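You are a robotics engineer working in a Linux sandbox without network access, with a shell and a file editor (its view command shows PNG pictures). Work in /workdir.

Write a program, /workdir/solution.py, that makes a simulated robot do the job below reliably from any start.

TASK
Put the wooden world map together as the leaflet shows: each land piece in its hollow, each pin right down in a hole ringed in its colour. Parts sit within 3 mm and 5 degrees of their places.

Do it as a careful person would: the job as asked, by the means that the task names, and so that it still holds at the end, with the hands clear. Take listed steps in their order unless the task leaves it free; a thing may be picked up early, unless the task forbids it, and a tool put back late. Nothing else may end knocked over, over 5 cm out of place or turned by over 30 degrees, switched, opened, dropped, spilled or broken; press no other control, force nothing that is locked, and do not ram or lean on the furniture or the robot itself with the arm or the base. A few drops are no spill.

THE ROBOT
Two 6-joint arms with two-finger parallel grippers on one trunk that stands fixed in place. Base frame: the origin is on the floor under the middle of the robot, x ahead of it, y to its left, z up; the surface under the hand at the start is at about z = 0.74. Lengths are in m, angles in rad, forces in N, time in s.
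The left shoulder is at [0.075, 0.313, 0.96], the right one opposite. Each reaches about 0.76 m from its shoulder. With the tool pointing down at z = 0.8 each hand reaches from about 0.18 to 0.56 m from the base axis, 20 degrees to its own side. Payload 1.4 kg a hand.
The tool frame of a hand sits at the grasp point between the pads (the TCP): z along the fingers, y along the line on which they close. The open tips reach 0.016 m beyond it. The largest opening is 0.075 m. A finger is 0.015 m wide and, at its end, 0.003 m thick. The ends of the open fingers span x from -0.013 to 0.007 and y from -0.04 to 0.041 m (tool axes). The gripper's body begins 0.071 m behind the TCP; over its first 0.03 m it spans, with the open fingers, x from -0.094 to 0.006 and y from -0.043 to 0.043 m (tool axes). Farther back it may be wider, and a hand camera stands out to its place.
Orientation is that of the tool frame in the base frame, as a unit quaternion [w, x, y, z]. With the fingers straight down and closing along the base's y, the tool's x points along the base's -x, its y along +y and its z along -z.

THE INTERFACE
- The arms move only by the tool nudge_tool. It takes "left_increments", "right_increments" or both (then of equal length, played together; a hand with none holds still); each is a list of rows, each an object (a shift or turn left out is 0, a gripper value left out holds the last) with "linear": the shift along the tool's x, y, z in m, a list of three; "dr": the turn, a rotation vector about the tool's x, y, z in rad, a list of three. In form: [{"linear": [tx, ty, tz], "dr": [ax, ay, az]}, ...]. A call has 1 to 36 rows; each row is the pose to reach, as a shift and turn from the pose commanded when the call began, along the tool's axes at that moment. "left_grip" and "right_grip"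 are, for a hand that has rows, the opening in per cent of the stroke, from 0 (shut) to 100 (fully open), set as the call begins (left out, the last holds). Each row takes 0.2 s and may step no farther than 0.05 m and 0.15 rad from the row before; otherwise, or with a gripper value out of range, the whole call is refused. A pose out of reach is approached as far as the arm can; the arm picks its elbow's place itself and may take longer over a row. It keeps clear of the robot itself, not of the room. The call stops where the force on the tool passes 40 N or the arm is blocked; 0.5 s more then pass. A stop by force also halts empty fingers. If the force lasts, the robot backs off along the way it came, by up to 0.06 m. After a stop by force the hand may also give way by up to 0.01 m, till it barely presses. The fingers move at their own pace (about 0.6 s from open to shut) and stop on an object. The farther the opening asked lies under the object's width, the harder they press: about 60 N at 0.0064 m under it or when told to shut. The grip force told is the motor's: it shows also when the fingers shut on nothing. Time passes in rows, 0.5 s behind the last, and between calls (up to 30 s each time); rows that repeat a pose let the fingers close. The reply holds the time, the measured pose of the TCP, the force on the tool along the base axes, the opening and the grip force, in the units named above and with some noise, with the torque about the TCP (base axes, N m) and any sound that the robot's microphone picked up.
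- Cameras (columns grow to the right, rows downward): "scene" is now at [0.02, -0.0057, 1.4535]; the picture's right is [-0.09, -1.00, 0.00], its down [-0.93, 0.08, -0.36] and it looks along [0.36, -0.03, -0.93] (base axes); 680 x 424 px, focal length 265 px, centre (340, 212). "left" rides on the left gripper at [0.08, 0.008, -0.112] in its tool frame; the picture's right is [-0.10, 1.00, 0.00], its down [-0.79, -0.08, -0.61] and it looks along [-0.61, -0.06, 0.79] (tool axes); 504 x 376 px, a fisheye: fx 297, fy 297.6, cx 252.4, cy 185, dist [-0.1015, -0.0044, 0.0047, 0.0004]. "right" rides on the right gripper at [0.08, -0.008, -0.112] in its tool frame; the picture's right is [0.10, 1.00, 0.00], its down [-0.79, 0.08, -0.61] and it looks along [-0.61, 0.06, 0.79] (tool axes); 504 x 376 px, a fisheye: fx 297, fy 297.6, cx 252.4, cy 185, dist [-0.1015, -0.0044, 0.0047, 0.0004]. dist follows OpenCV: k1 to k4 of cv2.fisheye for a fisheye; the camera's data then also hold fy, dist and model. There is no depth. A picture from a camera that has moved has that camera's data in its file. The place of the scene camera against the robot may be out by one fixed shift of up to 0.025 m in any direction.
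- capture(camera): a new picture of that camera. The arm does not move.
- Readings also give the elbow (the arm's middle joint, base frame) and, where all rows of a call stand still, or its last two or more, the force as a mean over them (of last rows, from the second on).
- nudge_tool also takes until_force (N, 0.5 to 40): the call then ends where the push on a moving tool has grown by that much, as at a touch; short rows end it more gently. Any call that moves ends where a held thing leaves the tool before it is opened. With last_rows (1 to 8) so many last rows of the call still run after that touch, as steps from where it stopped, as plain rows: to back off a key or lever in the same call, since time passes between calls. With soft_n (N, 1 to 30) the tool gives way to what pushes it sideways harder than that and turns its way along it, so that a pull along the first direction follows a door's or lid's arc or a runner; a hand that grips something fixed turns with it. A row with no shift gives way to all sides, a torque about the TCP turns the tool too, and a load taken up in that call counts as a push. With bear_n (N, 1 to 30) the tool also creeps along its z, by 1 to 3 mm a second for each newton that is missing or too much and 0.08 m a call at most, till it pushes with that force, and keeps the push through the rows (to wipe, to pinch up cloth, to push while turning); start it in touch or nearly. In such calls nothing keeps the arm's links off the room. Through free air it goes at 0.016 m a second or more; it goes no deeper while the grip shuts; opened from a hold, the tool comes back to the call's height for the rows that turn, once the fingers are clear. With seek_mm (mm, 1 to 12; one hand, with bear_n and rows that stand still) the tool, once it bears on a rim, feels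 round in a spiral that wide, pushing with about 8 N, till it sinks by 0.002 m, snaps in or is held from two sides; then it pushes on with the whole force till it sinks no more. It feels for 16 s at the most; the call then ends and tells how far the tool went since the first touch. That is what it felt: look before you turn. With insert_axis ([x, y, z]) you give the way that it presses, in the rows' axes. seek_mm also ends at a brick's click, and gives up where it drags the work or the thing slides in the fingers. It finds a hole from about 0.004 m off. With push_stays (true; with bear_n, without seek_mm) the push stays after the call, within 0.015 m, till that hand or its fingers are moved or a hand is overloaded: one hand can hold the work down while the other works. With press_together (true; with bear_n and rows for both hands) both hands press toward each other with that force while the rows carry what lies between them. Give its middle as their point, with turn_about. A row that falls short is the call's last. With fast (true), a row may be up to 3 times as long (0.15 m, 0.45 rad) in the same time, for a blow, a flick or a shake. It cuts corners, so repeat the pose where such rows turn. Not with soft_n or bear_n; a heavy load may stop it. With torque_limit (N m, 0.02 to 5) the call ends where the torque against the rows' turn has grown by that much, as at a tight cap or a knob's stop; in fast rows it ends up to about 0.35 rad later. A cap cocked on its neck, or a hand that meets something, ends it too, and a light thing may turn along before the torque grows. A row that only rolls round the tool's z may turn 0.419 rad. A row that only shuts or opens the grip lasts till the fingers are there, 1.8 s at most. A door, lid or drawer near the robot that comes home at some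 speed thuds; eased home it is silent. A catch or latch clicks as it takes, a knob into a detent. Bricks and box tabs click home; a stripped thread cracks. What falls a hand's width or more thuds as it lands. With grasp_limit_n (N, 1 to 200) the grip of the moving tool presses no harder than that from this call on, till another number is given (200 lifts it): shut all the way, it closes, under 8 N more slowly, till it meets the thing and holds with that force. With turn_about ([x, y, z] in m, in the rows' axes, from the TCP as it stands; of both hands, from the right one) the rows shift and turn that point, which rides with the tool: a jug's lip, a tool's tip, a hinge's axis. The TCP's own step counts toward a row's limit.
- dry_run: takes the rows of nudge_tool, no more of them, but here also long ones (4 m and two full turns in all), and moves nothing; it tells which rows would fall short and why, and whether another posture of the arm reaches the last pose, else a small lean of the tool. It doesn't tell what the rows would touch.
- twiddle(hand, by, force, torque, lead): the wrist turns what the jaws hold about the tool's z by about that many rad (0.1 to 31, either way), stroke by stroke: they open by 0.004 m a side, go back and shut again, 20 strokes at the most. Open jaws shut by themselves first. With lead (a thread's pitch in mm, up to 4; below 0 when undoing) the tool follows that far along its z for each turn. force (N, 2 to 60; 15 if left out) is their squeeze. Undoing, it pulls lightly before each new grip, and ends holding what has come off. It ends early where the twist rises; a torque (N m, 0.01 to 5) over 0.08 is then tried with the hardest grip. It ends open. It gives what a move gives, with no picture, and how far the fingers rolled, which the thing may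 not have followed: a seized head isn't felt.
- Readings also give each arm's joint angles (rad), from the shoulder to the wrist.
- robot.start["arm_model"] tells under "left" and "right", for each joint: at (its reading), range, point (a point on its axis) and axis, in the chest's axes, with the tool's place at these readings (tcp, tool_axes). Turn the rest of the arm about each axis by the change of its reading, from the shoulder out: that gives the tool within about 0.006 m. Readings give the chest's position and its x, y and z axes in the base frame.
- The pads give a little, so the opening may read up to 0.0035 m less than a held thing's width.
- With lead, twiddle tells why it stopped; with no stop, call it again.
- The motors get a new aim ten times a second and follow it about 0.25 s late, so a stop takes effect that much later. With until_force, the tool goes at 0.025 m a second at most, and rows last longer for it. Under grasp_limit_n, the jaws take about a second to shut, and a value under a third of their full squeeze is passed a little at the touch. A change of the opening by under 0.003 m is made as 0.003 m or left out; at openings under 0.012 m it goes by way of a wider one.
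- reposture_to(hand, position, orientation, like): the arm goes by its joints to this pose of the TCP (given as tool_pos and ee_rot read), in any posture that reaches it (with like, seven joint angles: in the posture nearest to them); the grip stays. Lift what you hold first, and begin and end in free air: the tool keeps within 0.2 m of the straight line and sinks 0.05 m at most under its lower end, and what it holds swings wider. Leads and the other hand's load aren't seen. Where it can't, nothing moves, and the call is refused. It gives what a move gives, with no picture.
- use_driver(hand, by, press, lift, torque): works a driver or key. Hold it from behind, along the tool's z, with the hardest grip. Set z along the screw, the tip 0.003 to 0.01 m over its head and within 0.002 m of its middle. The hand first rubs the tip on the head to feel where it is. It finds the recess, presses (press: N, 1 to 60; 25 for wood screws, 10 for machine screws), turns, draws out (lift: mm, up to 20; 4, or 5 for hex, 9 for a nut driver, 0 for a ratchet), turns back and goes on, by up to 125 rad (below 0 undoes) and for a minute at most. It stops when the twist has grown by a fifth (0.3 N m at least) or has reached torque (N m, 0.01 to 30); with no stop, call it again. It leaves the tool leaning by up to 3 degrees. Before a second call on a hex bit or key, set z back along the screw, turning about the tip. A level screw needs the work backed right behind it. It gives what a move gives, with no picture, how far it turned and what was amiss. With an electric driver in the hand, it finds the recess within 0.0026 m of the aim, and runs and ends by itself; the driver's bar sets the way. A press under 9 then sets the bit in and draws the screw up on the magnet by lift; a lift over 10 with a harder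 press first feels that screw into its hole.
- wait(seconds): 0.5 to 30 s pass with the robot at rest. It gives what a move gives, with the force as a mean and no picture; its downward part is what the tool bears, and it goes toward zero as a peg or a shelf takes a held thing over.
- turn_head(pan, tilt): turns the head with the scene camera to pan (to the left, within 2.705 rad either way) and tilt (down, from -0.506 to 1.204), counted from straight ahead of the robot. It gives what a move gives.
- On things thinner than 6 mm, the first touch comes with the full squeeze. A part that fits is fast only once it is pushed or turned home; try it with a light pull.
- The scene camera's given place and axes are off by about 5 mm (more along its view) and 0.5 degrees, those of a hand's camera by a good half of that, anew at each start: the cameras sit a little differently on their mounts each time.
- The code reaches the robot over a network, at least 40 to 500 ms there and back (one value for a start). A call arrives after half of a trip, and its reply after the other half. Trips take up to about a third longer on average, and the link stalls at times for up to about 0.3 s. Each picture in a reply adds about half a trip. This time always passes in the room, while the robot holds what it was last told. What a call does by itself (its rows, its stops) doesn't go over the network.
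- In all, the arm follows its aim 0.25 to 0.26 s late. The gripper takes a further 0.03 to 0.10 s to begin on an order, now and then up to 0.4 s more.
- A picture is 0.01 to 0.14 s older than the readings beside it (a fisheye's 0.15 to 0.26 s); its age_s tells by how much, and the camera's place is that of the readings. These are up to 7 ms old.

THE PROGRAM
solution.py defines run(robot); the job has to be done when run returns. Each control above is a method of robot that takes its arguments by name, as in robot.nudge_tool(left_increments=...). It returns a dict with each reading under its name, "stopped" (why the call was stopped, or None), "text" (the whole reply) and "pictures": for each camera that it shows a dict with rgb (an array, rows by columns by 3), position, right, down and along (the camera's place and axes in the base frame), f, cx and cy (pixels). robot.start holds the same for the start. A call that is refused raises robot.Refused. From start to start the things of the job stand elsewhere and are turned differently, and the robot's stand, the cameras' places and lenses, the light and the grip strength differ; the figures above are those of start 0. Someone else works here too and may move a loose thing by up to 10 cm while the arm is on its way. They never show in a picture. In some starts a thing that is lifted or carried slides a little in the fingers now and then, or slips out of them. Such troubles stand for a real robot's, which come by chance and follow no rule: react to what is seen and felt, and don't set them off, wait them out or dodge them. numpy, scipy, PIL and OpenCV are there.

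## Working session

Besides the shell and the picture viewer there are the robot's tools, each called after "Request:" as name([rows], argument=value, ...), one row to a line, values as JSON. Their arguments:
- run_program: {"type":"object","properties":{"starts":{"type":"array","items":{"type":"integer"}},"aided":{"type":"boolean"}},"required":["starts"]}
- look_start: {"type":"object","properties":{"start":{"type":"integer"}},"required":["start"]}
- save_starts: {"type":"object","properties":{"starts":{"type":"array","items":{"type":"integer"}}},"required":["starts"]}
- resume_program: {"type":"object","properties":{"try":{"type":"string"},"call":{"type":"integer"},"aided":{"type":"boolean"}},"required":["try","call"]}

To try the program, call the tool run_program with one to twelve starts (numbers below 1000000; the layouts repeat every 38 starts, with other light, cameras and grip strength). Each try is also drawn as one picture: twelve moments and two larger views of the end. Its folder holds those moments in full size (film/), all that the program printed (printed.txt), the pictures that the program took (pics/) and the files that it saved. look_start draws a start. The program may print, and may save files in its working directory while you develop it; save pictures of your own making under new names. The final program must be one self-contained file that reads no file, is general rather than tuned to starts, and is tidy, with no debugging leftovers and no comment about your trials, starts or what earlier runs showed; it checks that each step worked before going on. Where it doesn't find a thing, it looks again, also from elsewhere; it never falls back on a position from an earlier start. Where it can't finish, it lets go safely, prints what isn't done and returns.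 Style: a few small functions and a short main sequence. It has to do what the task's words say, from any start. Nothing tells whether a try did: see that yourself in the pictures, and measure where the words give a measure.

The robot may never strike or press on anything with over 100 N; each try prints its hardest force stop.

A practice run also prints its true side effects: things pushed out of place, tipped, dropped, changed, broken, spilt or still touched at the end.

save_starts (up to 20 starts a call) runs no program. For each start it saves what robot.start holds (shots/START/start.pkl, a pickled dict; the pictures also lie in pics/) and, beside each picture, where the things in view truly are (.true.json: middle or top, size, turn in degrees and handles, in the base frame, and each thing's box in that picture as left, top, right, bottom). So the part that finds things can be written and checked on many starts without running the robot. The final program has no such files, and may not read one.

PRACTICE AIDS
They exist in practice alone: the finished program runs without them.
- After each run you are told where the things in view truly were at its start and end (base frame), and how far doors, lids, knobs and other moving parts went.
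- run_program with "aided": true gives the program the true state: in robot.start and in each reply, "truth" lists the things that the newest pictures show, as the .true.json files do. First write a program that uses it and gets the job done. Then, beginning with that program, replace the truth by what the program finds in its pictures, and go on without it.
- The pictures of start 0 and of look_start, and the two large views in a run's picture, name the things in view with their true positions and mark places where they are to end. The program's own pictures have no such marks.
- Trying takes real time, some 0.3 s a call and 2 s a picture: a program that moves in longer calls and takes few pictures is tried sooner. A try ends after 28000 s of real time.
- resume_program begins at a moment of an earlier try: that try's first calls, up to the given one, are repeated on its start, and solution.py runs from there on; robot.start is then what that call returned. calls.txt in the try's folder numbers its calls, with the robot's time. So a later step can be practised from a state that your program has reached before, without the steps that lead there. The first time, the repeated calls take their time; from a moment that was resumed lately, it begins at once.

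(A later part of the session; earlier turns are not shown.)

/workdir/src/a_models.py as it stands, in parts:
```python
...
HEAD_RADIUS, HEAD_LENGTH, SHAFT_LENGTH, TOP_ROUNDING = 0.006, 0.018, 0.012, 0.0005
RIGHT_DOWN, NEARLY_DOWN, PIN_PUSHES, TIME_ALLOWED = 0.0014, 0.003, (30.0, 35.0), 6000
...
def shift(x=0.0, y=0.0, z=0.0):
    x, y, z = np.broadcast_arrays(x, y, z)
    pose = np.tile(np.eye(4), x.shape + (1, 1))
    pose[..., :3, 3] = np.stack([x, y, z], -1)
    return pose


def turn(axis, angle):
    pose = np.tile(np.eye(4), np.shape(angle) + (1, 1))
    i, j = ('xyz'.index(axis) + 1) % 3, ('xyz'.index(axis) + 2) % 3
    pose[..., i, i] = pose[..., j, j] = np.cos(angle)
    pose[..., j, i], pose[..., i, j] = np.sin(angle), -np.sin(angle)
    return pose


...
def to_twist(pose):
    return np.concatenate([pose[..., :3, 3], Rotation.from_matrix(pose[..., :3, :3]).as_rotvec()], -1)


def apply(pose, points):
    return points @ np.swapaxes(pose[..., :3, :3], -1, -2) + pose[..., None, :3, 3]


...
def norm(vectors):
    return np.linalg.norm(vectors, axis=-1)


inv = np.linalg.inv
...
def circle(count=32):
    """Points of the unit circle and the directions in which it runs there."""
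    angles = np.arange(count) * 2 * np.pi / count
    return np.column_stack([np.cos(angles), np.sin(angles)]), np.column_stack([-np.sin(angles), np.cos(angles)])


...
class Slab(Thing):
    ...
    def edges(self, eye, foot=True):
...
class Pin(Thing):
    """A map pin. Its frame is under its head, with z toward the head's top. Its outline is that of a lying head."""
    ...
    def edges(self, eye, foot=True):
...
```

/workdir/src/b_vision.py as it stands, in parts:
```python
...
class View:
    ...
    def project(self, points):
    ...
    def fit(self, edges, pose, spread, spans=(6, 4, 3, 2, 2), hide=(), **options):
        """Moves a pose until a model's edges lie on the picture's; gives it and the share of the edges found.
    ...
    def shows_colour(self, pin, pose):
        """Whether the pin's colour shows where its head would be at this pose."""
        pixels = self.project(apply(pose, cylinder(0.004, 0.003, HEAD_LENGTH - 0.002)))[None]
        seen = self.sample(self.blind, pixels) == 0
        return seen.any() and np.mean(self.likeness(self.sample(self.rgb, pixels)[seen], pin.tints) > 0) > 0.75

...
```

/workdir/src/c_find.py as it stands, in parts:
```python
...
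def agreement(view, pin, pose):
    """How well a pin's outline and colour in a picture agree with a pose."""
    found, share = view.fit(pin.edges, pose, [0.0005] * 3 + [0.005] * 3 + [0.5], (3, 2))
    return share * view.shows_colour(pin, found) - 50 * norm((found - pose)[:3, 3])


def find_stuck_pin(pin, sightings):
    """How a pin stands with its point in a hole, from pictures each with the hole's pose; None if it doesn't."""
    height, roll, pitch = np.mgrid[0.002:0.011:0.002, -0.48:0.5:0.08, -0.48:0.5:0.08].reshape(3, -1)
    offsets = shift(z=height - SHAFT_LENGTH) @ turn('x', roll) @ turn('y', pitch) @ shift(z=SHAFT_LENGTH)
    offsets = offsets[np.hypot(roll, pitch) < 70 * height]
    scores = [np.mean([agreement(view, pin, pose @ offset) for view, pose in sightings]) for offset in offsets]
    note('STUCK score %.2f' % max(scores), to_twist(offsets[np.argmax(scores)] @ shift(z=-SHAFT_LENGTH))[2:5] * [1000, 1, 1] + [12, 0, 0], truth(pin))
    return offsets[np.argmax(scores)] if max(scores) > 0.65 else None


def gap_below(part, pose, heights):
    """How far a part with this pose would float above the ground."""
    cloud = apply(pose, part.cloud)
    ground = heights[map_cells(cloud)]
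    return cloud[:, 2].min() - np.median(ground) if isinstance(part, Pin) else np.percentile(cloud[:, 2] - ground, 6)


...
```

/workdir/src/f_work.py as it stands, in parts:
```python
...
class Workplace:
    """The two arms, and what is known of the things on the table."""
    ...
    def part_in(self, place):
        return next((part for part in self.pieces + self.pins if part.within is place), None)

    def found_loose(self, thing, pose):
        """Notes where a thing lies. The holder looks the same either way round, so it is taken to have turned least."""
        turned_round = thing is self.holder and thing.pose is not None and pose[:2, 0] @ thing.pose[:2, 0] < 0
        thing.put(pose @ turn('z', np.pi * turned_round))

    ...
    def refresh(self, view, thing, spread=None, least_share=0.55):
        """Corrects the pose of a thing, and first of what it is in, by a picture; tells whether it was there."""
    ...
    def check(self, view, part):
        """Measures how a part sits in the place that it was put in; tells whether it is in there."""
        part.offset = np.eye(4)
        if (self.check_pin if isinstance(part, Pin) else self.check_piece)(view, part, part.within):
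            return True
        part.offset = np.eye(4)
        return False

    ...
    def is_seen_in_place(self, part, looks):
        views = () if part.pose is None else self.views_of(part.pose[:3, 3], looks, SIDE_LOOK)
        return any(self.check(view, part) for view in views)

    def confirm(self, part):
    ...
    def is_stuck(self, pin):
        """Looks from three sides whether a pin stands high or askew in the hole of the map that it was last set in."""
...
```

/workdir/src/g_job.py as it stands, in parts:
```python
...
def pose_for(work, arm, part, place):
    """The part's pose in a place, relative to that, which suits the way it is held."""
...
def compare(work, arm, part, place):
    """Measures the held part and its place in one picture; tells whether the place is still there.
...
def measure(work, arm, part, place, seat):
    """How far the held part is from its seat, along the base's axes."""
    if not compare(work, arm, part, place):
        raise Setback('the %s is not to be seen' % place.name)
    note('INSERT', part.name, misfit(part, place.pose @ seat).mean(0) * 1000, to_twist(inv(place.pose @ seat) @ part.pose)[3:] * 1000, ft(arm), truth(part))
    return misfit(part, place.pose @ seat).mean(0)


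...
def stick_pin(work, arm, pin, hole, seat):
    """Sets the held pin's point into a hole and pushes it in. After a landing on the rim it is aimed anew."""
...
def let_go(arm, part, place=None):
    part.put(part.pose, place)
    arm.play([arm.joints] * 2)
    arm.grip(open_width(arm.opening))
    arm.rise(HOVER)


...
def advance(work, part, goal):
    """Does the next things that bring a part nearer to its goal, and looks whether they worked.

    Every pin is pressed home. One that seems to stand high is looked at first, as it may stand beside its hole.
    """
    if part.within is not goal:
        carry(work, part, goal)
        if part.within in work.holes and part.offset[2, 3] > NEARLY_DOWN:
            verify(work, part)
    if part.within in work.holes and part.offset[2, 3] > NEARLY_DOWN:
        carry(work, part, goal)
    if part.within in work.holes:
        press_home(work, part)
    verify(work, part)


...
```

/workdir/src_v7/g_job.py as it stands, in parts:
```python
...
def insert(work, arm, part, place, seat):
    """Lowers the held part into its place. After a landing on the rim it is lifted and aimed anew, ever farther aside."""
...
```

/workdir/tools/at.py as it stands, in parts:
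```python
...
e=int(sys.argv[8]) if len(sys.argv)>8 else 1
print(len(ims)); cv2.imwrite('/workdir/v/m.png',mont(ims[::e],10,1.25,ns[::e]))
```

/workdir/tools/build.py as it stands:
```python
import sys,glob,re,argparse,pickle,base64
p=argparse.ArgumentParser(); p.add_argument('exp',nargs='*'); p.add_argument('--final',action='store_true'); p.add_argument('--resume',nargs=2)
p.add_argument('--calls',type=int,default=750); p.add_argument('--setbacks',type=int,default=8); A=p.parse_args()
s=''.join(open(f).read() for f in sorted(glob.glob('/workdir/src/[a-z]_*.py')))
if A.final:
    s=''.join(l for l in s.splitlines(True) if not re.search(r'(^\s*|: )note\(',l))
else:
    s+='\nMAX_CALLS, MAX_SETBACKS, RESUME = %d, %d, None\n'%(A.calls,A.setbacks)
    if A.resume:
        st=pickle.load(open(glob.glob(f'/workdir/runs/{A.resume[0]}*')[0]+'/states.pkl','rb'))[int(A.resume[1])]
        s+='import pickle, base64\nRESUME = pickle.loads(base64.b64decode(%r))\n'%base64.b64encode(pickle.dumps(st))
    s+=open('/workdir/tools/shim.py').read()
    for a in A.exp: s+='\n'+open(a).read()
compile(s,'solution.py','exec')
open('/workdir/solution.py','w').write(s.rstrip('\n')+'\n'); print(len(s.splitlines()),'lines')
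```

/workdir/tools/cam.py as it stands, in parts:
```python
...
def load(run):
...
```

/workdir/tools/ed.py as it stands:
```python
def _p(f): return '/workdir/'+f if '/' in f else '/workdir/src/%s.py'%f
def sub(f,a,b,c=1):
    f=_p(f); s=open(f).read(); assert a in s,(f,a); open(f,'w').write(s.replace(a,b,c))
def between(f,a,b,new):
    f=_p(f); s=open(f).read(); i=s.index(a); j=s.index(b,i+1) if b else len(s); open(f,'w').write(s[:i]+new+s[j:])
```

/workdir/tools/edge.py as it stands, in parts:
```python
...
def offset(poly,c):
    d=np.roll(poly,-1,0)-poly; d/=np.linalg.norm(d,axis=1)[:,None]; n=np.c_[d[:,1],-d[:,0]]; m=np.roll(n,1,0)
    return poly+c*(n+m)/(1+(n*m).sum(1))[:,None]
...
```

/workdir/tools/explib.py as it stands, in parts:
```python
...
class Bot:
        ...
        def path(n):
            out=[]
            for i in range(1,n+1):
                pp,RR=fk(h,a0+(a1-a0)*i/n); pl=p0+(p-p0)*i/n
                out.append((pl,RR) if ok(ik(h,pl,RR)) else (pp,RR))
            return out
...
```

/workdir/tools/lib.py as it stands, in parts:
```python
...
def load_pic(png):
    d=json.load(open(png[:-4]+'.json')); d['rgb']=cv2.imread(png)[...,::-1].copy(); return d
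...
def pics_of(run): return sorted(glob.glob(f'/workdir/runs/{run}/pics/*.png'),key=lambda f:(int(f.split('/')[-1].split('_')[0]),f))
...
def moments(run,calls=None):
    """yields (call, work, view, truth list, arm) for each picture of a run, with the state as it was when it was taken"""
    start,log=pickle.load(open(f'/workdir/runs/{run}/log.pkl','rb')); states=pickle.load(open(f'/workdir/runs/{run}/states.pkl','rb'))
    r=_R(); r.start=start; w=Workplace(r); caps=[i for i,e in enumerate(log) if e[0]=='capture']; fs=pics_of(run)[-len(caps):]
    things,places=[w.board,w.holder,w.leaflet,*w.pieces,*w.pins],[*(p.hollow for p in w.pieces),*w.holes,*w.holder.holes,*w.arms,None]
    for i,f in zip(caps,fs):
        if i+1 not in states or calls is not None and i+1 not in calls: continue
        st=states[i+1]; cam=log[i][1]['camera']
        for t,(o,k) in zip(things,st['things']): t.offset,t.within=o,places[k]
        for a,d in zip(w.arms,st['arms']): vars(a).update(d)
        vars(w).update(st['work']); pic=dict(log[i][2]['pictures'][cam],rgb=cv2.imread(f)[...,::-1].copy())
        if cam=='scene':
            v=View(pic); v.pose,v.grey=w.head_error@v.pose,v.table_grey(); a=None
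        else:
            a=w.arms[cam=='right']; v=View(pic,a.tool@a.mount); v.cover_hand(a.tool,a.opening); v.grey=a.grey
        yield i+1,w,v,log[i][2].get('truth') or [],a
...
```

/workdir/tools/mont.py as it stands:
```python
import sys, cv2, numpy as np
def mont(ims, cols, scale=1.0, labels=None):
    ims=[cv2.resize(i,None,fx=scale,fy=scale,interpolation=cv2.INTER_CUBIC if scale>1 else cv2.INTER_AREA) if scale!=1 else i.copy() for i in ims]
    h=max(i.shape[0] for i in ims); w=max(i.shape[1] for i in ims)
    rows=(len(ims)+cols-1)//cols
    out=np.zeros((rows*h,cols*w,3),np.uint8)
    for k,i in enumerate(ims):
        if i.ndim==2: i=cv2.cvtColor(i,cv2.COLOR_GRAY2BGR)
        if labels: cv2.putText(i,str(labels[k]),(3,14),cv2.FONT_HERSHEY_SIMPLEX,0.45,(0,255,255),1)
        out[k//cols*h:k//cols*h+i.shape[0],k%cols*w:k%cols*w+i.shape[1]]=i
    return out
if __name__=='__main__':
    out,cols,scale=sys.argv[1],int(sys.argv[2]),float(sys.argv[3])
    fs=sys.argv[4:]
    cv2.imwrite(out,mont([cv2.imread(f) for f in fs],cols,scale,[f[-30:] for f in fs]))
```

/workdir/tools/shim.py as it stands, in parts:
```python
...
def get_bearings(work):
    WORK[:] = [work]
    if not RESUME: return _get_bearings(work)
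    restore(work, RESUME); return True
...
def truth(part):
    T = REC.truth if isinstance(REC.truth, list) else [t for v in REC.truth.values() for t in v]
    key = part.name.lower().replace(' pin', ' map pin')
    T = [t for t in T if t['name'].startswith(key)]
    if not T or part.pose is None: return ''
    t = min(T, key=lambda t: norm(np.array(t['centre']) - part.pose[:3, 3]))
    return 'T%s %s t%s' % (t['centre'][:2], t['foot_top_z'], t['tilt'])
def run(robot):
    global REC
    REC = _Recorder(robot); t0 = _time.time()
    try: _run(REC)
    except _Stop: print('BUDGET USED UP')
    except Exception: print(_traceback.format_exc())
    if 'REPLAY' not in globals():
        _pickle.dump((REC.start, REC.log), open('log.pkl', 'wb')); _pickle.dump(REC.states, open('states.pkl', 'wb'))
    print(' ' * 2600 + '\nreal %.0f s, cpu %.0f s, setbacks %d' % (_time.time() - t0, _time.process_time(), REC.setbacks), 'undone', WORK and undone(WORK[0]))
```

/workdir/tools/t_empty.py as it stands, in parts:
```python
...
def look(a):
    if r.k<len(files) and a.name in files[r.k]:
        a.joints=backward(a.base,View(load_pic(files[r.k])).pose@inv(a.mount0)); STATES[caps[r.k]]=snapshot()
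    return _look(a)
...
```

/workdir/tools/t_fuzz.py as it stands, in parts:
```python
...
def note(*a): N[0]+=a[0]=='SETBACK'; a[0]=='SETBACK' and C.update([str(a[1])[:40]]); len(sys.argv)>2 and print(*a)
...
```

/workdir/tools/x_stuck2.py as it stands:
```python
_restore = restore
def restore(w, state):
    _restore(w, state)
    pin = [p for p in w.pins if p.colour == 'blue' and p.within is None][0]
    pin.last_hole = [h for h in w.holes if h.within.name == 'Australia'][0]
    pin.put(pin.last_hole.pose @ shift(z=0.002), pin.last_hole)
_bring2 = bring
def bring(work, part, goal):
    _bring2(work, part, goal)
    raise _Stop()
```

```bash
cd /workdir && sed -i 's/if max(scores) > 0.65 else None/if max(scores) > 0.55 else None/' src/c_find.py && cat > tools/x_deep.py <<'E'
def _run(robot):
    global lower
    work = Workplace(robot); get_bearings(work)
    arm = work.arms[0]; pin = work.part_in(arm); hole = [h for h in work.holes if h.within.name == 'Australia'][0]
    _lower = lower
    def lower(arm, part, target, heights, force=0.0):
        _lower(arm, part, target, heights, force)
        if len(heights) == 1:
            off = measure(work, arm, pin, hole, seat)
            _lower(arm, part, shift(*-0.8 * off[:2]) @ target, (0.024, 0.013, 0.009), 3)
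    seat = pose_for(work, arm, pin, hole); compare(work, arm, pin, hole)
    stick_pin(work, arm, pin, hole, seat); let_go(arm, pin, hole); advance(work, pin, hole)
E
python tools/build.py tools/x_deep.py --resume 054_start731 245 --calls 60 --setbacks 3; sed -i "s/print(' ' \* 2600 + /print(' ' * 1500 + /" tools/shim.py; cat tools/t_plan.py | head -40
```

```text
1921 lines
import sys,time; sys.path.insert(0,'/workdir/tools')
from lib import *
import lib
class R: pass
def scene(s):
    flip=s>=100; s%=100
    r=R(); r.start=pickle.load(open(f'/workdir/shots/{s}/start.pkl','rb'))
    w=Workplace(r); T=truth_of(s); by={t['name']:t for t in T}
    w.board.put(tpose(by['map board'])); w.not_table=np.array([[0.17,y] for y in np.arange(-.8,.8,.01)])
    if 'map leaflet' in by:
        t=by['map leaflet']; w.leaflet.put(shift(*t['centre'][:2],TABLE)@turn('z',np.radians(t['yaw']+90))@shift(-t['size'][1]/2))
    for p in w.pieces:
        if NAMES[p.name] in by: p.put(tpose(by[NAMES[p.name]]))
    pins=[t for t in T if 'map pin' in t['name']]; up=[t for t in pins if t['tilt']<10]
    if 'pin holder' in by: w.holder.put(tpose(by['pin holder']))
    elif up:
        P=apply(inv(tpose(up[0])),np.array([t['centre'] for t in up]))
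        w.holder.put(levelled(tpose(up[0])@shift(*(P.min(0)+[.054,.018,0])[:2])))
    for t in pins:
        free=[p for p in w.pins if p.pose is None and t['name'].startswith(p.colour)]
        if not free: continue
        if t['tilt']<10:
            h=min(w.holder.holes,key=lambda h:norm(h.pose[:3,3]-t['centre'])); free[0].put(h.pose,h)
        else: free[0].put(shift(*t['centre'][:2],TABLE+HEAD_RADIUS)@turn('z',np.radians(t['yaw']+(-90 if flip else 90)))@turn('y',np.pi/2)@shift(z=-.003))
    return w
if __name__=='__main__':
    notes=[]
    lib.note=lambda *a: notes.append(a)
    def bring(w,part,goal):
        if part.pose is None: out.append(part.name[:3]+'?'); part.put(goal.pose,goal); return
        txt=''
        for _ in range(5):
            try: arm,tool,width,place=first_leg(w.arms,height_map(w.things(but=part)),part,part.holds,goal,lambda:w.stops(part,goal))
            except Setback: txt+='NOWAY'; part.put(goal.pose,goal); break
            part.put(part.pose); hold=inv(part.pose)@tool
            tools,c=grasp_costs(arm,height_map(w.things(but=part)),part,place.pose,(hold[None],np.array([width])),notes[-1][-1])
            l1,l2=np.degrees(np.arccos(np.clip([-tool[2,2],-tools[0][2,2]],-1,1)))+.5
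            txt+='%s%d>%d%s '%(arm.name[0].upper()+'!'*(notes[-1][-1]>0)+'='*int(abs(width-.03)<1e-9),l1,l2,'' if place is goal else place.name[0])
            part.put(tools[0]@inv(hold),place if place.depth else None)
            if place is goal: break
```

Request:
resume_program(try="054_start731", call=245, aided=true)

```text
start 731: the program ran to its end; ended at 680 s after 26 calls; force stops 0; side effects: none; picture: runs/062_start731/film.png
truly, at the start (base frame, m): map board middle [0.362, -0.128, 0.749], turned -93.0 degrees; north america piece middle [0.244, 0.256, 0.756], turned -93.0 degrees; south america piece middle [0.333, 0.38, 0.747], turned -101.0 degrees; greenland piece middle [0.405, 0.214, 0.747], turned 130.0 degrees; africa piece middle [0.364, -0.435, 0.756], turned -76.0 degrees; europe piece middle [0.546, -0.539, 0.747], turned -155.0 degrees; asia piece middle [0.229, -0.484, 0.756], turned -92.0 degrees; australia piece middle [0.533, -0.451, 0.747], turned -116.0 degrees; blue map pin middle [0.518, 0.252, 0.761], turned -82.0 degrees; green map pin middle [0.523, 0.216, 0.761], turned -82.0 degrees; red map pin middle [0.528, 0.181, 0.761], turned -82.0 degrees; yellow map pin middle [0.509, 0.148, 0.746], turned 6.0 degrees; blue map pin middle [0.554, 0.257, 0.761], turned -82.0 degrees; green map pin middle [0.559, 0.221, 0.761], turned -82.0 degrees; red map pin middle [0.564, 0.186, 0.761], turned -82.0 degrees; yellow map pin middle [0.569, 0.15, 0.761], turned -82.0 degrees
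truly, at the end (base frame, m): map board middle [0.362, -0.128, 0.749], turned -93.0 degrees; north america piece middle [0.409, 0.009, 0.77], turned -93.0 degrees; south america piece middle [0.316, -0.05, 0.761], turned -93.0 degrees; greenland piece middle [0.448, -0.072, 0.761], turned -93.0 degrees; africa piece middle [0.343, -0.139, 0.77], turned -93.0 degrees; europe piece middle [0.419, -0.153, 0.761], turned -93.0 degrees; asia piece middle [0.398, -0.249, 0.77], turned -93.0 degrees; australia piece middle [0.299, -0.275, 0.761], turned -93.0 degrees; yellow map pin middle [0.509, 0.148, 0.746], turned 6.0 degrees; blue map pin middle [0.3, -0.275, 0.771], turned -144.0 degrees; map leaflet middle [0.637, -0.143, 0.873], turned -98.0 degrees
                                                                                                                                                                                                                                                                                                                                                                                                                                                                                                                                                                                                                                                                                                                                                                                                                                                                                                                                                                                                                                                                                                                                                                                                                                                                                                                                                                                                                                                                                                                                                                                                                                                                                                 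                                                                                                                                                                                                                                                                                                                                                                                                                                                                                                                                                                                                                                               
real 256 s, cpu 2 s, setbacks 0 undone ['the green pin of South America', 'the red pin of North America', 'the blue pin of North America', 'the red pin of Europe', 'the yellow pin of Africa', 'the yellow pin of Asia', 'the green pin of Asia']
```

```bash
cd /workdir && grep "INSERT\|CHECK\|PUSHED" runs/062_start731/printed.txt | cut -c1-150; tail -12 tools/t_plan.py; python tools/build.py tools/x_stuck2.py --resume 054_start731 363 --calls 160 --setbacks 5
```

```text
   [3 p2 t611] INSERT blue pin [ 1.02  1.07 10.87] [ 8.2  -4.68  3.41] [ 2.4 -2.  -0.1] T[0.301, -0.276] [0.767, 0.797] t0
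   [5 p3 t616] INSERT blue pin [ 2.85 -2.91 11.97] [-15.59   0.83   7.96] [-0.7  1.   1.5] T[0.303, -0.28] [0.768, 0.798] t1
   [7 p4 t623] INSERT blue pin [-0.44  0.92  9.05] [-3.96 -0.01 -1.47] [-1.5  4.   3.7] T[0.3, -0.275] [0.765, 0.795] t0
   [9 p4 t632] PUSHED 1 [-4.19 33.85 12.24 47.44  5.02 -0.15] [ 0.1 -0.9  2.8] 33
   [11 p5 t634] INSERT blue pin [-0.02  0.21  0.03] pushed T[0.3, -0.275] [0.756, 0.786] t0
   [22 p6 t670] PUSHED 1 [  2.23  17.97  12.89 -53.62  -4.05  -0.94] [1.6 0.2 8.2] 24
   [26 p7 t679] CHECK blue pin proud 0.0 T[0.3, -0.275] [0.756, 0.786] t0
            except Setback: txt+='NOWAY'; part.put(goal.pose,goal); break
            part.put(part.pose); hold=inv(part.pose)@tool
            tools,c=grasp_costs(arm,height_map(w.things(but=part)),part,place.pose,(hold[None],np.array([width])),notes[-1][-1])
            l1,l2=np.degrees(np.arccos(np.clip([-tool[2,2],-tools[0][2,2]],-1,1)))+.5
            txt+='%s%d>%d%s '%(arm.name[0].upper()+'!'*(notes[-1][-1]>0)+'='*int(abs(width-.03)<1e-9),l1,l2,'' if place is goal else place.name[0])
            part.put(tools[0]@inv(hold),place if place.depth else None)
            if place is goal: break
        if len(txt)>8 or max(l1 if 'NO' not in txt else 99,l2 if 'NO' not in txt else 99)>40: out.append(part.name[:3]+('/'+goal.within.name[:3] if isinstance(part,Pin) else '')+':'+txt.strip())
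    lib.bring=bring
    for s in map(int,sys.argv[1:]):
        out=[]; w=scene(s); t=time.time(); lib.place_pieces(w); lib.place_pins(w)
        print(s,'%.0fs'%(time.time()-t),' | '.join(out),flush=True)
1919 lines
```

Request:
resume_program(try="054_start731", call=363, aided=true)

```text
start 731: the program ran to its end; ended at 1048 s after 53 calls; force stops 1, the hardest at 41 N; side effects: none; picture: runs/063_start731/film.png
truly, at the start (base frame, m): map board middle [0.362, -0.128, 0.749], turned -93.0 degrees; north america piece middle [0.244, 0.256, 0.756], turned -93.0 degrees; south america piece middle [0.333, 0.38, 0.747], turned -101.0 degrees; greenland piece middle [0.405, 0.214, 0.747], turned 130.0 degrees; africa piece middle [0.364, -0.435, 0.756], turned -76.0 degrees; europe piece middle [0.546, -0.539, 0.747], turned -155.0 degrees; asia piece middle [0.229, -0.484, 0.756], turned -92.0 degrees; australia piece middle [0.533, -0.451, 0.747], turned -116.0 degrees; blue map pin middle [0.518, 0.252, 0.761], turned -82.0 degrees; green map pin middle [0.523, 0.216, 0.761], turned -82.0 degrees; red map pin middle [0.528, 0.181, 0.761], turned -82.0 degrees; yellow map pin middle [0.509, 0.148, 0.746], turned 6.0 degrees; blue map pin middle [0.554, 0.257, 0.761], turned -82.0 degrees; green map pin middle [0.559, 0.221, 0.761], turned -82.0 degrees; red map pin middle [0.564, 0.186, 0.761], turned -82.0 degrees; yellow map pin middle [0.569, 0.15, 0.761], turned -82.0 degrees
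truly, at the end (base frame, m): map board middle [0.362, -0.128, 0.749], turned -93.0 degrees; north america piece middle [0.409, 0.009, 0.77], turned -93.0 degrees; south america piece middle [0.316, -0.05, 0.761], turned -93.0 degrees; greenland piece middle [0.448, -0.072, 0.761], turned -93.0 degrees; africa piece middle [0.343, -0.139, 0.77], turned -93.0 degrees; europe piece middle [0.419, -0.153, 0.761], turned -93.0 degrees; asia piece middle [0.398, -0.249, 0.77], turned -93.0 degrees; australia piece middle [0.3, -0.276, 0.761], turned -93.0 degrees; blue map pin middle [0.517, 0.252, 0.761], turned -82.0 degrees; green map pin middle [0.522, 0.216, 0.761], turned -82.0 degrees; red map pin middle [0.528, 0.18, 0.761], turned -82.0 degrees; yellow map pin middle [0.509, 0.148, 0.746], turned 6.0 degrees; blue map pin middle [0.297, -0.278, 0.777], turned -136.0 degrees; green map pin middle [0.558, 0.221, 0.761], turned -82.0 degrees; red map pin middle [0.563, 0.186, 0.761], turned -81.0 degrees; yellow map pin middle [0.568, 0.15, 0.761], turned -81.0 degrees

   [51 p17 t1041]   refresh blue pin 0.04 [-0.01 -0.07  8.   77.25 -9.91 -0.02] LOW
   [51 p17 t1041] CHECK blue pin proud 10.2 T[0.297, -0.278] [0.76, 0.794] t23
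   [51 p17 t1041] plan blue pin right to hole in Australia [ 0.3  -0.27] cost 1.94 hold 1 lean 0.17 leeway 0.0
   [53 p18 t1048]   refresh board 0.97 [-0.37 -3.47  0.78 -7.56  7.93  7.08] 
   [53 p18 t1048]   refresh Australia 1.00 [-0.7  -0.27  0.32  1.32 -2.34 -0.11] 
   [53 p18 t1048]   refresh blue pin 0.08 [-0.07  0.14  0.09 -0.2  -0.05  0.  ] LOW
   [53 p18 t1048]   refresh blue pin 0.13 [ 0.72 -0.13  0.05 25.82 79.05  0.59] LOW
   [53 p18 t1048]   refresh blue pin UNSEEN
   [53 p18 t1048] SETBACK the blue pin is no longer where it was
BUDGET USED UP
                                                                                                                                                                                                                                                                                                                                                                                                                                                                                                                                                                                                                                                                                                                                                                                                                                                                                                                                                                                                                                                                                                                                                                                                                                                                                                                                                                                                                                                                                                                                                            
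real 186 s, cpu 5 s, setbacks 5 undone ['the green pin of South America', 'the red pin of North America', 'the blue pin of North America', 'the blue pin of Australia', 'the red pin of Europe', 'the yellow pin of Africa', 'the yellow pin of Asia', 'the green pin of Asia']
```

```bash
cd /workdir && python - <<'E'
import sys; sys.path.insert(0,'tools')
from ed import *
sub('f_work',"""        return any(self.check(view, part) for view in views)
""","""        return any(self.check(view, part) for view in views) and (not self.stands_high(part) or self.is_stuck(part))
""")
sub('f_work',"    def found_loose(self","""    def stands_high(self, part):
        return part.within in self.holes and part.offset[2, 3] > NEARLY_DOWN

    def found_loose(self""")
sub('g_job',"if part.within in work.holes and part.offset[2, 3] > NEARLY_DOWN:","if work.stands_high(part):",2)
E
grep -n "def advance" -A16 src/g_job.py | cut -d- -f2-; python tools/build.py tools/x_stuck2.py --resume 054_start731 363 --calls 160 --setbacks 5
```

```text
250:def advance(work, part, goal):
    """Does the next things that bring a part nearer to its goal, and looks whether they worked.

    Every pin is pressed home. One that seems to stand high is looked at first, as it may stand beside its hole.
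    """
    if part.within is not goal:
        carry(work, part, goal)
        if work.stands_high(part):
            verify(work, part)
    if work.stands_high(part):
        carry(work, part, goal)
    if part.within in work.holes:
        press_home(work, part)
    verify(work, part)


def put_aside(work, arm, part):
1922 lines
```

Request:
resume_program(try="054_start731", call=363, aided=true)

```text
start 731: the program ran to its end; ended at 1429 s after 160 calls; force stops 0; side effects: none; picture: runs/064_start731/film.png
truly, at the start (base frame, m): map board middle [0.362, -0.128, 0.749], turned -93.0 degrees; north america piece middle [0.244, 0.256, 0.756], turned -93.0 degrees; south america piece middle [0.333, 0.38, 0.747], turned -101.0 degrees; greenland piece middle [0.405, 0.214, 0.747], turned 130.0 degrees; africa piece middle [0.364, -0.435, 0.756], turned -76.0 degrees; europe piece middle [0.546, -0.539, 0.747], turned -155.0 degrees; asia piece middle [0.229, -0.484, 0.756], turned -92.0 degrees; australia piece middle [0.533, -0.451, 0.747], turned -116.0 degrees; blue map pin middle [0.518, 0.252, 0.761], turned -82.0 degrees; green map pin middle [0.523, 0.216, 0.761], turned -82.0 degrees; red map pin middle [0.528, 0.181, 0.761], turned -82.0 degrees; yellow map pin middle [0.509, 0.148, 0.746], turned 6.0 degrees; blue map pin middle [0.554, 0.257, 0.761], turned -82.0 degrees; green map pin middle [0.559, 0.221, 0.761], turned -82.0 degrees; red map pin middle [0.564, 0.186, 0.761], turned -82.0 degrees; yellow map pin middle [0.569, 0.15, 0.761], turned -82.0 degrees
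truly, at the end (base frame, m): map board middle [0.362, -0.128, 0.749], turned -93.0 degrees; north america piece middle [0.409, 0.009, 0.77], turned -93.0 degrees; south america piece middle [0.316, -0.05, 0.761], turned -93.0 degrees; greenland piece middle [0.448, -0.072, 0.761], turned -93.0 degrees; africa piece middle [0.343, -0.139, 0.77], turned -93.0 degrees; europe piece middle [0.419, -0.153, 0.761], turned -93.0 degrees; asia piece middle [0.398, -0.249, 0.77], turned -93.0 degrees; australia piece middle [0.299, -0.276, 0.761], turned -93.0 degrees; blue map pin middle [0.517, 0.252, 0.761], turned -82.0 degrees; green map pin middle [0.522, 0.216, 0.761], turned -82.0 degrees; red map pin middle [0.528, 0.18, 0.761], turned -82.0 degrees; yellow map pin middle [0.509, 0.148, 0.746], turned 6.0 degrees; blue map pin middle [0.295, -0.279, 0.777], turned -131.0 degrees; green map pin middle [0.558, 0.221, 0.761], turned -82.0 degrees; red map pin middle [0.563, 0.186, 0.761], turned -81.0 degrees; yellow map pin middle [0.568, 0.15, 0.761], turned -81.0 degrees
[147 p56 t1391]   candidate pin holder level 0.740 score 0.70 share 0.93 gap -3.9 [535.3  214.83 736.56]
   [147 p56 t1391]   candidate pin holder level 0.740 score 0.70 share 0.93 gap -3.9 [535.3  214.83 736.56]
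   [147 p56 t1391]   candidate pin holder level 0.740 score 0.35 share 0.50 gap -3.1 [566.3  258.55 737.42]
   [147 p56 t1391] pins ['yellow', None, 'red', 'red', 'green', 'green', None, 'blue']
   [149 p57 t1396]   candidate pin holder level 0.740 score 0.77 share 0.92 gap -5.6 [531.41 212.12 734.88]
   [149 p57 t1396]   candidate pin holder level 0.740 score 0.73 share 0.92 gap -5.6 [531.42 212.12 734.86]
   [149 p57 t1396] pins ['yellow', None, 'red', 'red', 'green', 'green', None, 'blue']
BUDGET USED UP
                                                                                                                                                                                                                                                                                                                                                                                                                                                                                                                                                                                                                                                                                                                                                                                                                                                                                                                                                                                                                                                                                                                                                                                                                                                                                                                                                                                                                                                                                                                                                            
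real 687 s, cpu 42 s, setbacks 3 undone ['the green pin of South America', 'the red pin of North America', 'the blue pin of North America', 'the blue pin of Australia', 'the red pin of Europe', 'the yellow pin of Africa', 'the yellow pin of Asia', 'the green pin of Asia']
```

```bash
cd /workdir && cut -c1-150 runs/064_start731/printed.txt | grep "CHECK\|STUCK\|SETB\|INSERT\|STOPP\|width\|refresh blue" | grep -v LOW | head -30
```

```text
   [12 p2 t960] CHECK blue pin proud None T[0.295, -0.279] [0.76, 0.794] t30
   [14 p3 t967] CHECK blue pin proud None T[0.295, -0.279] [0.76, 0.794] t30
   [18 p5 t977] CHECK blue pin proud None T[0.295, -0.279] [0.76, 0.794] t30
   [20 p6 t984] CHECK blue pin proud None T[0.295, -0.279] [0.76, 0.794] t30
   [24 p7 t1002] CHECK blue pin proud None T[0.295, -0.279] [0.76, 0.794] t30
   [24 p7 t1002] SETBACK the blue pin doesn't sit right
   [31 p8 t1026] CHECK Australia [-0.17 -2.24  1.5 ] app 1.1 top 0.5 T[0.299, -0.276] [0.754, 0.768] t0
   [39 p11 t1054] STUCK score 0.53 [10.    0.48  0.  ] T[0.295, -0.279] [0.76, 0.794] t30
   [49 p15 t1096]   refresh blue pin UNSEEN
   [49 p15 t1096] SETBACK the blue pin is no longer where it was
   [54 p16 t1110] CHECK Australia [ 0.   -2.09  1.45] app 1.1 top 0.5 T[0.299, -0.276] [0.754, 0.768] t0
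   [62 p19 t1137] STUCK score 0.53 [10.    0.48  0.  ] T[0.295, -0.279] [0.76, 0.794] t30
   [72 p23 t1181]   refresh blue pin UNSEEN
   [72 p23 t1181] SETBACK the blue pin is no longer where it was
   [76 p24 t1189] CHECK Australia [-0.13 -2.2   1.39] app 1.1 top 0.5 T[0.299, -0.276] [0.754, 0.768] t0
   [84 p27 t1217] STUCK score 0.53 [10.   0.4  0. ] T[0.295, -0.279] [0.76, 0.794] t30
```

```bash
cd /workdir && cat > tools/t_stuck.py <<'E'
import sys,time; sys.path.insert(0,'/workdir/tools')
import lib
from lib import *
from mont import mont
def sightings(run,calls):
    start,log=pickle.load(open(f'/workdir/runs/{run}/log.pkl','rb')); S=pickle.load(open(f'/workdir/runs/{run}/states.pkl','rb'))
    caps=[i+1 for i,e in enumerate(log) if e[0]=='capture']; files=pics_of(run)[-len(caps):]
    class R: pass
    R.start=start; w=Workplace(R); sight=[]
    for c in calls:
        st=S[c]; things,places=[w.board,w.holder,w.leaflet,*w.pieces,*w.pins],[*(p.hollow for p in w.pieces),*w.holes,*w.holder.holes,*w.arms,None]
        for t,(o,k) in zip(things,st['things']): t.offset,t.within=o,places[k]
        for a,d in zip(w.arms,st['arms']): vars(a).update(d)
        f=files[caps.index(c)]; a=w.arms['right' in f]; R.capture=lambda camera:dict(pictures={camera:load_pic(f)})
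        v=a.look(); sight.append((v,{(h.within.name,h.colour):h.pose for h in w.holes if w.refresh(v,h)}))
    return sight
CASES=[sightings(*c) for c in (('059_start731',(2,4,8)),('060_start731',(13,15,25)),('064_start731',(12,14,24)))]
if __name__=='__main__':
    ims=[]
    for sight in CASES:
        s=[(v,p['Australia','blue']) for v,p in sight]; pin=Pin('blue')
        for pivot in (1,0.5,0):
            height, roll, pitch = np.mgrid[0.002:0.011:0.002, -0.64:0.65:0.08, -0.64:0.65:0.08].reshape(3, -1)
            d=pivot*(SHAFT_LENGTH-height)
            offsets = shift(z=-d) @ turn('x', roll) @ turn('y', pitch) @ shift(z=height+d)
            k=np.hypot(roll, pitch) < 70 * height
            sc=np.array([[agreement(v,pin,p@o) for v,p in s] for o in offsets[k]]); b=sc.mean(1).argmax()
            print(pivot,sc[b].round(2),sc[b].mean().round(2),height[k][b],roll[k][b].round(2),pitch[k][b].round(2))
        for v,p in s:
            pose=p@offsets[k][b]; c=v.project(p[:3,3]+[0,0,.01]).astype(int)
            im=cv2.resize((255*(v.rgb[c[1]-40:c[1]+40,c[0]-40:c[0]+40,::-1]/255)**.7).astype('uint8'),None,fx=3,fy=3)
            for q in v.project(apply(pose,pin.edges(apply(inv(pose),v.pose[None,:3,3])[0])[:,:3])): cv2.circle(im,tuple(((q-c+40.5)*3).astype(int).tolist()),1,(0,255,255),-1)
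            ims.append(im)
    cv2.imwrite('/workdir/v/m.png',mont(ims[3:],6,1,['']*6))
E
python tools/t_stuck.py 2>&1 | grep -v refresh
```

```text
1 [0.81 0.85 0.9 ] 0.85 0.006 0.0 0.0
0.5 [0.81 0.85 0.9 ] 0.85 0.006 0.0 0.0
0 [0.81 0.85 0.9 ] 0.85 0.006 0.0 0.0
1 [0.71 0.71 0.83] 0.75 0.008 0.4 0.16
0.5 [0.73 0.76 0.85] 0.78 0.006 0.4 0.08
0 [0.78 0.76 0.84] 0.79 0.008 0.48 0.16
1 [-0.05  0.73  0.85] 0.51 0.008 0.4 0.16
0.5 [-0.01  0.74  0.85] 0.53 0.01 0.48 0.08
0 [-0.02  0.8   0.89] 0.56 0.008 0.48 0.24
```

View /workdir/v/m.png

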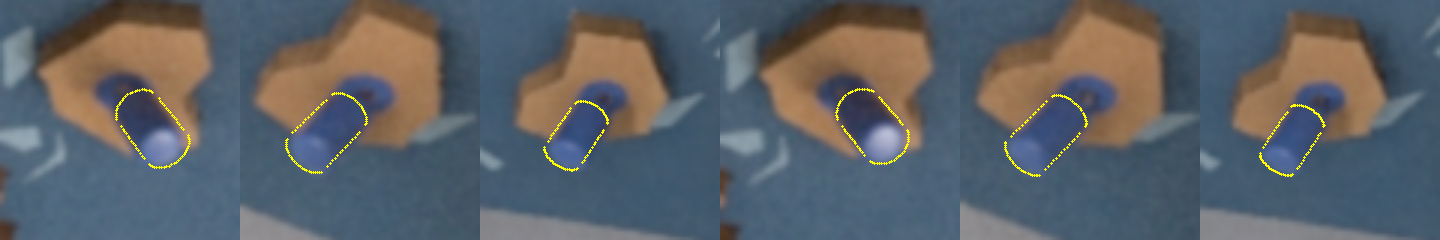

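```bash
cd /workdir && python - <<'E'
import sys; sys.path.insert(0,'tools')
from ed import *
between('c_find',"def agreement(","def gap_below(",'''def agreement(view, pin, pose):
    """How well a pin's outline in a picture agrees with a pose."""
    found, share = view.fit(pin.edges, pose, [0.0005] * 3 + [0.005] * 3 + [0.5], (3, 2))
    return share - 50 * norm((found - pose)[:3, 3])


def find_stuck_pin(pin, sightings):
    """How a pin stands with its point in a hole, from pictures each with the hole's pose; None if it doesn't."""
    height, roll, pitch = np.mgrid[0.002:0.011:0.002, -0.64:0.65:0.08, -0.64:0.65:0.08].reshape(3, -1)
    offsets = (turn('x', roll) @ turn('y', pitch) @ shift(z=height))[np.hypot(roll, pitch) < 75 * height]
    scores = [np.mean([agreement(view, pin, pose @ offset) for view, pose in sightings]) for offset in offsets]
    best = offsets[np.argmax(scores)]
    note('STUCK score %.2f' % max(scores), to_twist(best)[2:5] * [1000, 1, 1], [bool(view.shows_colour(pin, pose @ best)) for view, pose in sightings], truth(pin))
    return best if max(scores) > 0.65 and any(view.shows_colour(pin, pose @ best) for view, pose in sightings) else None


''')
E
cat > tools/t_stuck2.py <<'E'
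import sys; sys.path.insert(0,'/workdir/tools')
from t_stuck import *
lib.note=print
for sight in CASES:
    for h in sight[0][1]:
        s=[(v,p[h]) for v,p in sight if h in p]
        if len(s)>1: print('HOLE',h,len(s),end=' '); lib.find_stuck_pin(Pin(h[1]),s)
E
python tools/t_stuck2.py 2>&1 | grep -v refresh; python tools/build.py tools/x_stuck2.py --resume 054_start731 363 --calls 110 --setbacks 3
```

```text
HOLE ('Australia', 'blue') 3 STUCK score 0.85 [6. 0. 0.] [True, True, True] 
HOLE ('Europe', 'red') 3 STUCK score 0.31 [ 7.79  0.64 -0.23] [False, False, False] 
HOLE ('Africa', 'yellow') 3 STUCK score 0.31 [ 6.69  0.56 -0.16] [False, True, False] 
HOLE ('Asia', 'yellow') 3 STUCK score 0.53 [ 7.61  0.63 -0.31] [False, True, True] 
HOLE ('Asia', 'green') 3 STUCK score 0.37 [ 1.99  0.08 -0.08] [False, False, False] 
HOLE ('Australia', 'blue') 3 STUCK score 0.79 [7.01 0.48 0.16] [False, True, True] 
HOLE ('Europe', 'red') 3 STUCK score 0.32 [ 7.92  0.64 -0.15] [False, False, False] 
HOLE ('Africa', 'yellow') 3 STUCK score 0.31 [6.78 0.56 0.  ] [False, True, False] 
HOLE ('Asia', 'yellow') 3 STUCK score 0.55 [ 7.61  0.63 -0.31] [False, True, True] 
HOLE ('Asia', 'green') 3 STUCK score 0.36 [ 1.99  0.08 -0.08] [False, False, False] 
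HOLE ('Australia', 'blue') 3 STUCK score 0.83 [6.89 0.48 0.24] [False, True, True] 
HOLE ('Europe', 'red') 3 STUCK score 0.32 [ 7.79  0.64 -0.23] [False, False, False] 
HOLE ('Africa', 'yellow') 3 STUCK score 0.31 [ 7.92  0.64 -0.15] [False, True, False] 
HOLE ('Asia', 'yellow') 3 STUCK score 0.52 [ 7.61  0.63 -0.31] [False, True, True] 
HOLE ('Asia', 'green') 3 STUCK score 0.38 [ 1.99  0.08 -0.08] [False, False, False] 
1922 lines
```

Request:
resume_program(try="054_start731", call=363, aided=true)

```text
start 731: the program ran to its end; ended at 1122 s after 67 calls; force stops 0; side effects: none; picture: runs/065_start731/film.png
truly, at the start (base frame, m): map board middle [0.362, -0.128, 0.749], turned -93.0 degrees; north america piece middle [0.244, 0.256, 0.756], turned -93.0 degrees; south america piece middle [0.333, 0.38, 0.747], turned -101.0 degrees; greenland piece middle [0.405, 0.214, 0.747], turned 130.0 degrees; africa piece middle [0.364, -0.435, 0.756], turned -76.0 degrees; europe piece middle [0.546, -0.539, 0.747], turned -155.0 degrees; asia piece middle [0.229, -0.484, 0.756], turned -92.0 degrees; australia piece middle [0.533, -0.451, 0.747], turned -116.0 degrees; blue map pin middle [0.518, 0.252, 0.761], turned -82.0 degrees; green map pin middle [0.523, 0.216, 0.761], turned -82.0 degrees; red map pin middle [0.528, 0.181, 0.761], turned -82.0 degrees; yellow map pin middle [0.509, 0.148, 0.746], turned 6.0 degrees; blue map pin middle [0.554, 0.257, 0.761], turned -82.0 degrees; green map pin middle [0.559, 0.221, 0.761], turned -82.0 degrees; red map pin middle [0.564, 0.186, 0.761], turned -82.0 degrees; yellow map pin middle [0.569, 0.15, 0.761], turned -82.0 degrees
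truly, at the end (base frame, m): map board middle [0.362, -0.128, 0.749], turned -93.0 degrees; north america piece middle [0.409, 0.009, 0.77], turned -93.0 degrees; south america piece middle [0.316, -0.05, 0.761], turned -93.0 degrees; greenland piece middle [0.448, -0.072, 0.761], turned -93.0 degrees; africa piece middle [0.343, -0.139, 0.77], turned -93.0 degrees; europe piece middle [0.419, -0.153, 0.761], turned -93.0 degrees; asia piece middle [0.398, -0.249, 0.77], turned -93.0 degrees; australia piece middle [0.299, -0.275, 0.761], turned -92.0 degrees; blue map pin middle [0.517, 0.252, 0.761], turned -82.0 degrees; yellow map pin middle [0.509, 0.148, 0.746], turned 6.0 degrees; blue map pin middle [0.3, -0.276, 0.771], turned -133.0 degrees; map leaflet middle [0.637, -0.143, 0.873], turned -98.0 degrees
1] 
   [59 p16 t1102]   refresh Australia 1.00 [-0.04 -0.11 -0.07  1.08  0.01  6.32] 
   [61 p16 t1106] at [ 0.55 -0.24  0.13  1.06  1.09  1.02] [-0.5  1.   0.2]
   [63 p16 t1112] PUSHED 1 [ -2.49  19.93  14.2  -62.89   6.63  -1.25] [-1.4  1.4  8. ] 24
   [67 p17 t1121]   refresh board 0.91 [ -0.78   4.5   -0.58  23.1  -14.08  -3.12] 
   [67 p17 t1121]   refresh Australia 1.00 [ 0.91 -0.16 -0.51 -1.71  1.56  5.49] 
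   [67 p17 t1121]   refresh blue pin 0.91 [ 0.    0.02 -0.56  1.39  0.14  0.01] 
   [67 p17 t1121]   refresh blue pin 0.92 [ 0.02  0.01 -0.56  1.38  0.2   0.01] 
   [67 p17 t1121]   refresh blue pin 0.26 [-0.1  -0.35  8.    0.72 -0.24  0.02] LOW
   [67 p17 t1121] CHECK blue pin proud 0.0 T[0.3, -0.276] [0.756, 0.786] t0
BUDGET USED UP
                                                                                                                                                                                                                                                                                                                                                                                                                                                                                                                                                                                                                                                                                                                                                                                                                                                                                                                                                                                                                                                                                                                                                                                                                                                                                                                                                                                                                                                                                                                                                            
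real 400 s, cpu 7 s, setbacks 1 undone ['the green pin of South America', 'the red pin of North America', 'the blue pin of North America', 'the red pin of Europe', 'the yellow pin of Africa', 'the yellow pin of Asia', 'the green pin of Asia']
```

```bash
cd /workdir && cut -c1-150 runs/065_start731/printed.txt | grep "CHECK\|STUCK\|SETB\|INSERT\|STOPP\|width\|refresh blue" | grep -v "LOW\|proud None" | head -30
```

```text
   [24 p7 t1001] SETBACK the blue pin doesn't sit right
   [31 p8 t1026] CHECK Australia [-0.21 -1.53  1.24] app 0.7 top 0.5 T[0.299, -0.275] [0.754, 0.768] t0
   [39 p11 t1053] STUCK score 0.81 [6.89 0.48 0.24] [False, True, True] T[0.295, -0.278] [0.76, 0.794] t29
   [43 p12 t1075]   refresh blue pin 1.00 [   1.59    2.24   -0.31  117.66 -121.1    -0.28] 
   [45 p13 t1077]   refresh blue pin 0.86 [ -1.38  -0.31  -1.3  -45.06  67.32   6.01] 
   [48 p13 t1083] width 12.0 10.6
   [54 p15 t1092]   refresh blue pin 0.85 [-0.21  0.5   0.24 -0.13 -0.13  0.  ] 
   [54 p15 t1092] INSERT blue pin [ 2.85  1.   -1.03] pushed T[0.3, -0.275] [0.756, 0.787] t4
   [67 p17 t1121]   refresh blue pin 0.91 [ 0.    0.02 -0.56  1.39  0.14  0.01] 
   [67 p17 t1121]   refresh blue pin 0.92 [ 0.02  0.01 -0.56  1.38  0.2   0.01] 
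   [67 p17 t1121] CHECK blue pin proud 0.0 T[0.3, -0.276] [0.756, 0.786] t0
```

```bash
cd /workdir && python tools/build.py --final && awk 'length>120' solution.py | wc -l; grep -c "note(\|truth" solution.py; wc -l solution.py; ls; python -c "import ast;ast.parse(open('solution.py').read())"
```

```text
1818 lines
0
0
1818 solution.py
final_033.py
final_043.py
final_046.py
final_051.py
final_054.py
pics
runs
shots
solution.py
src
src_v1
src_v10
src_v11
src_v12
src_v13
src_v14
src_v2
src_v3
src_v4
src_v5
src_v6
src_v7
src_v8
src_v9
start0
tools
v
```

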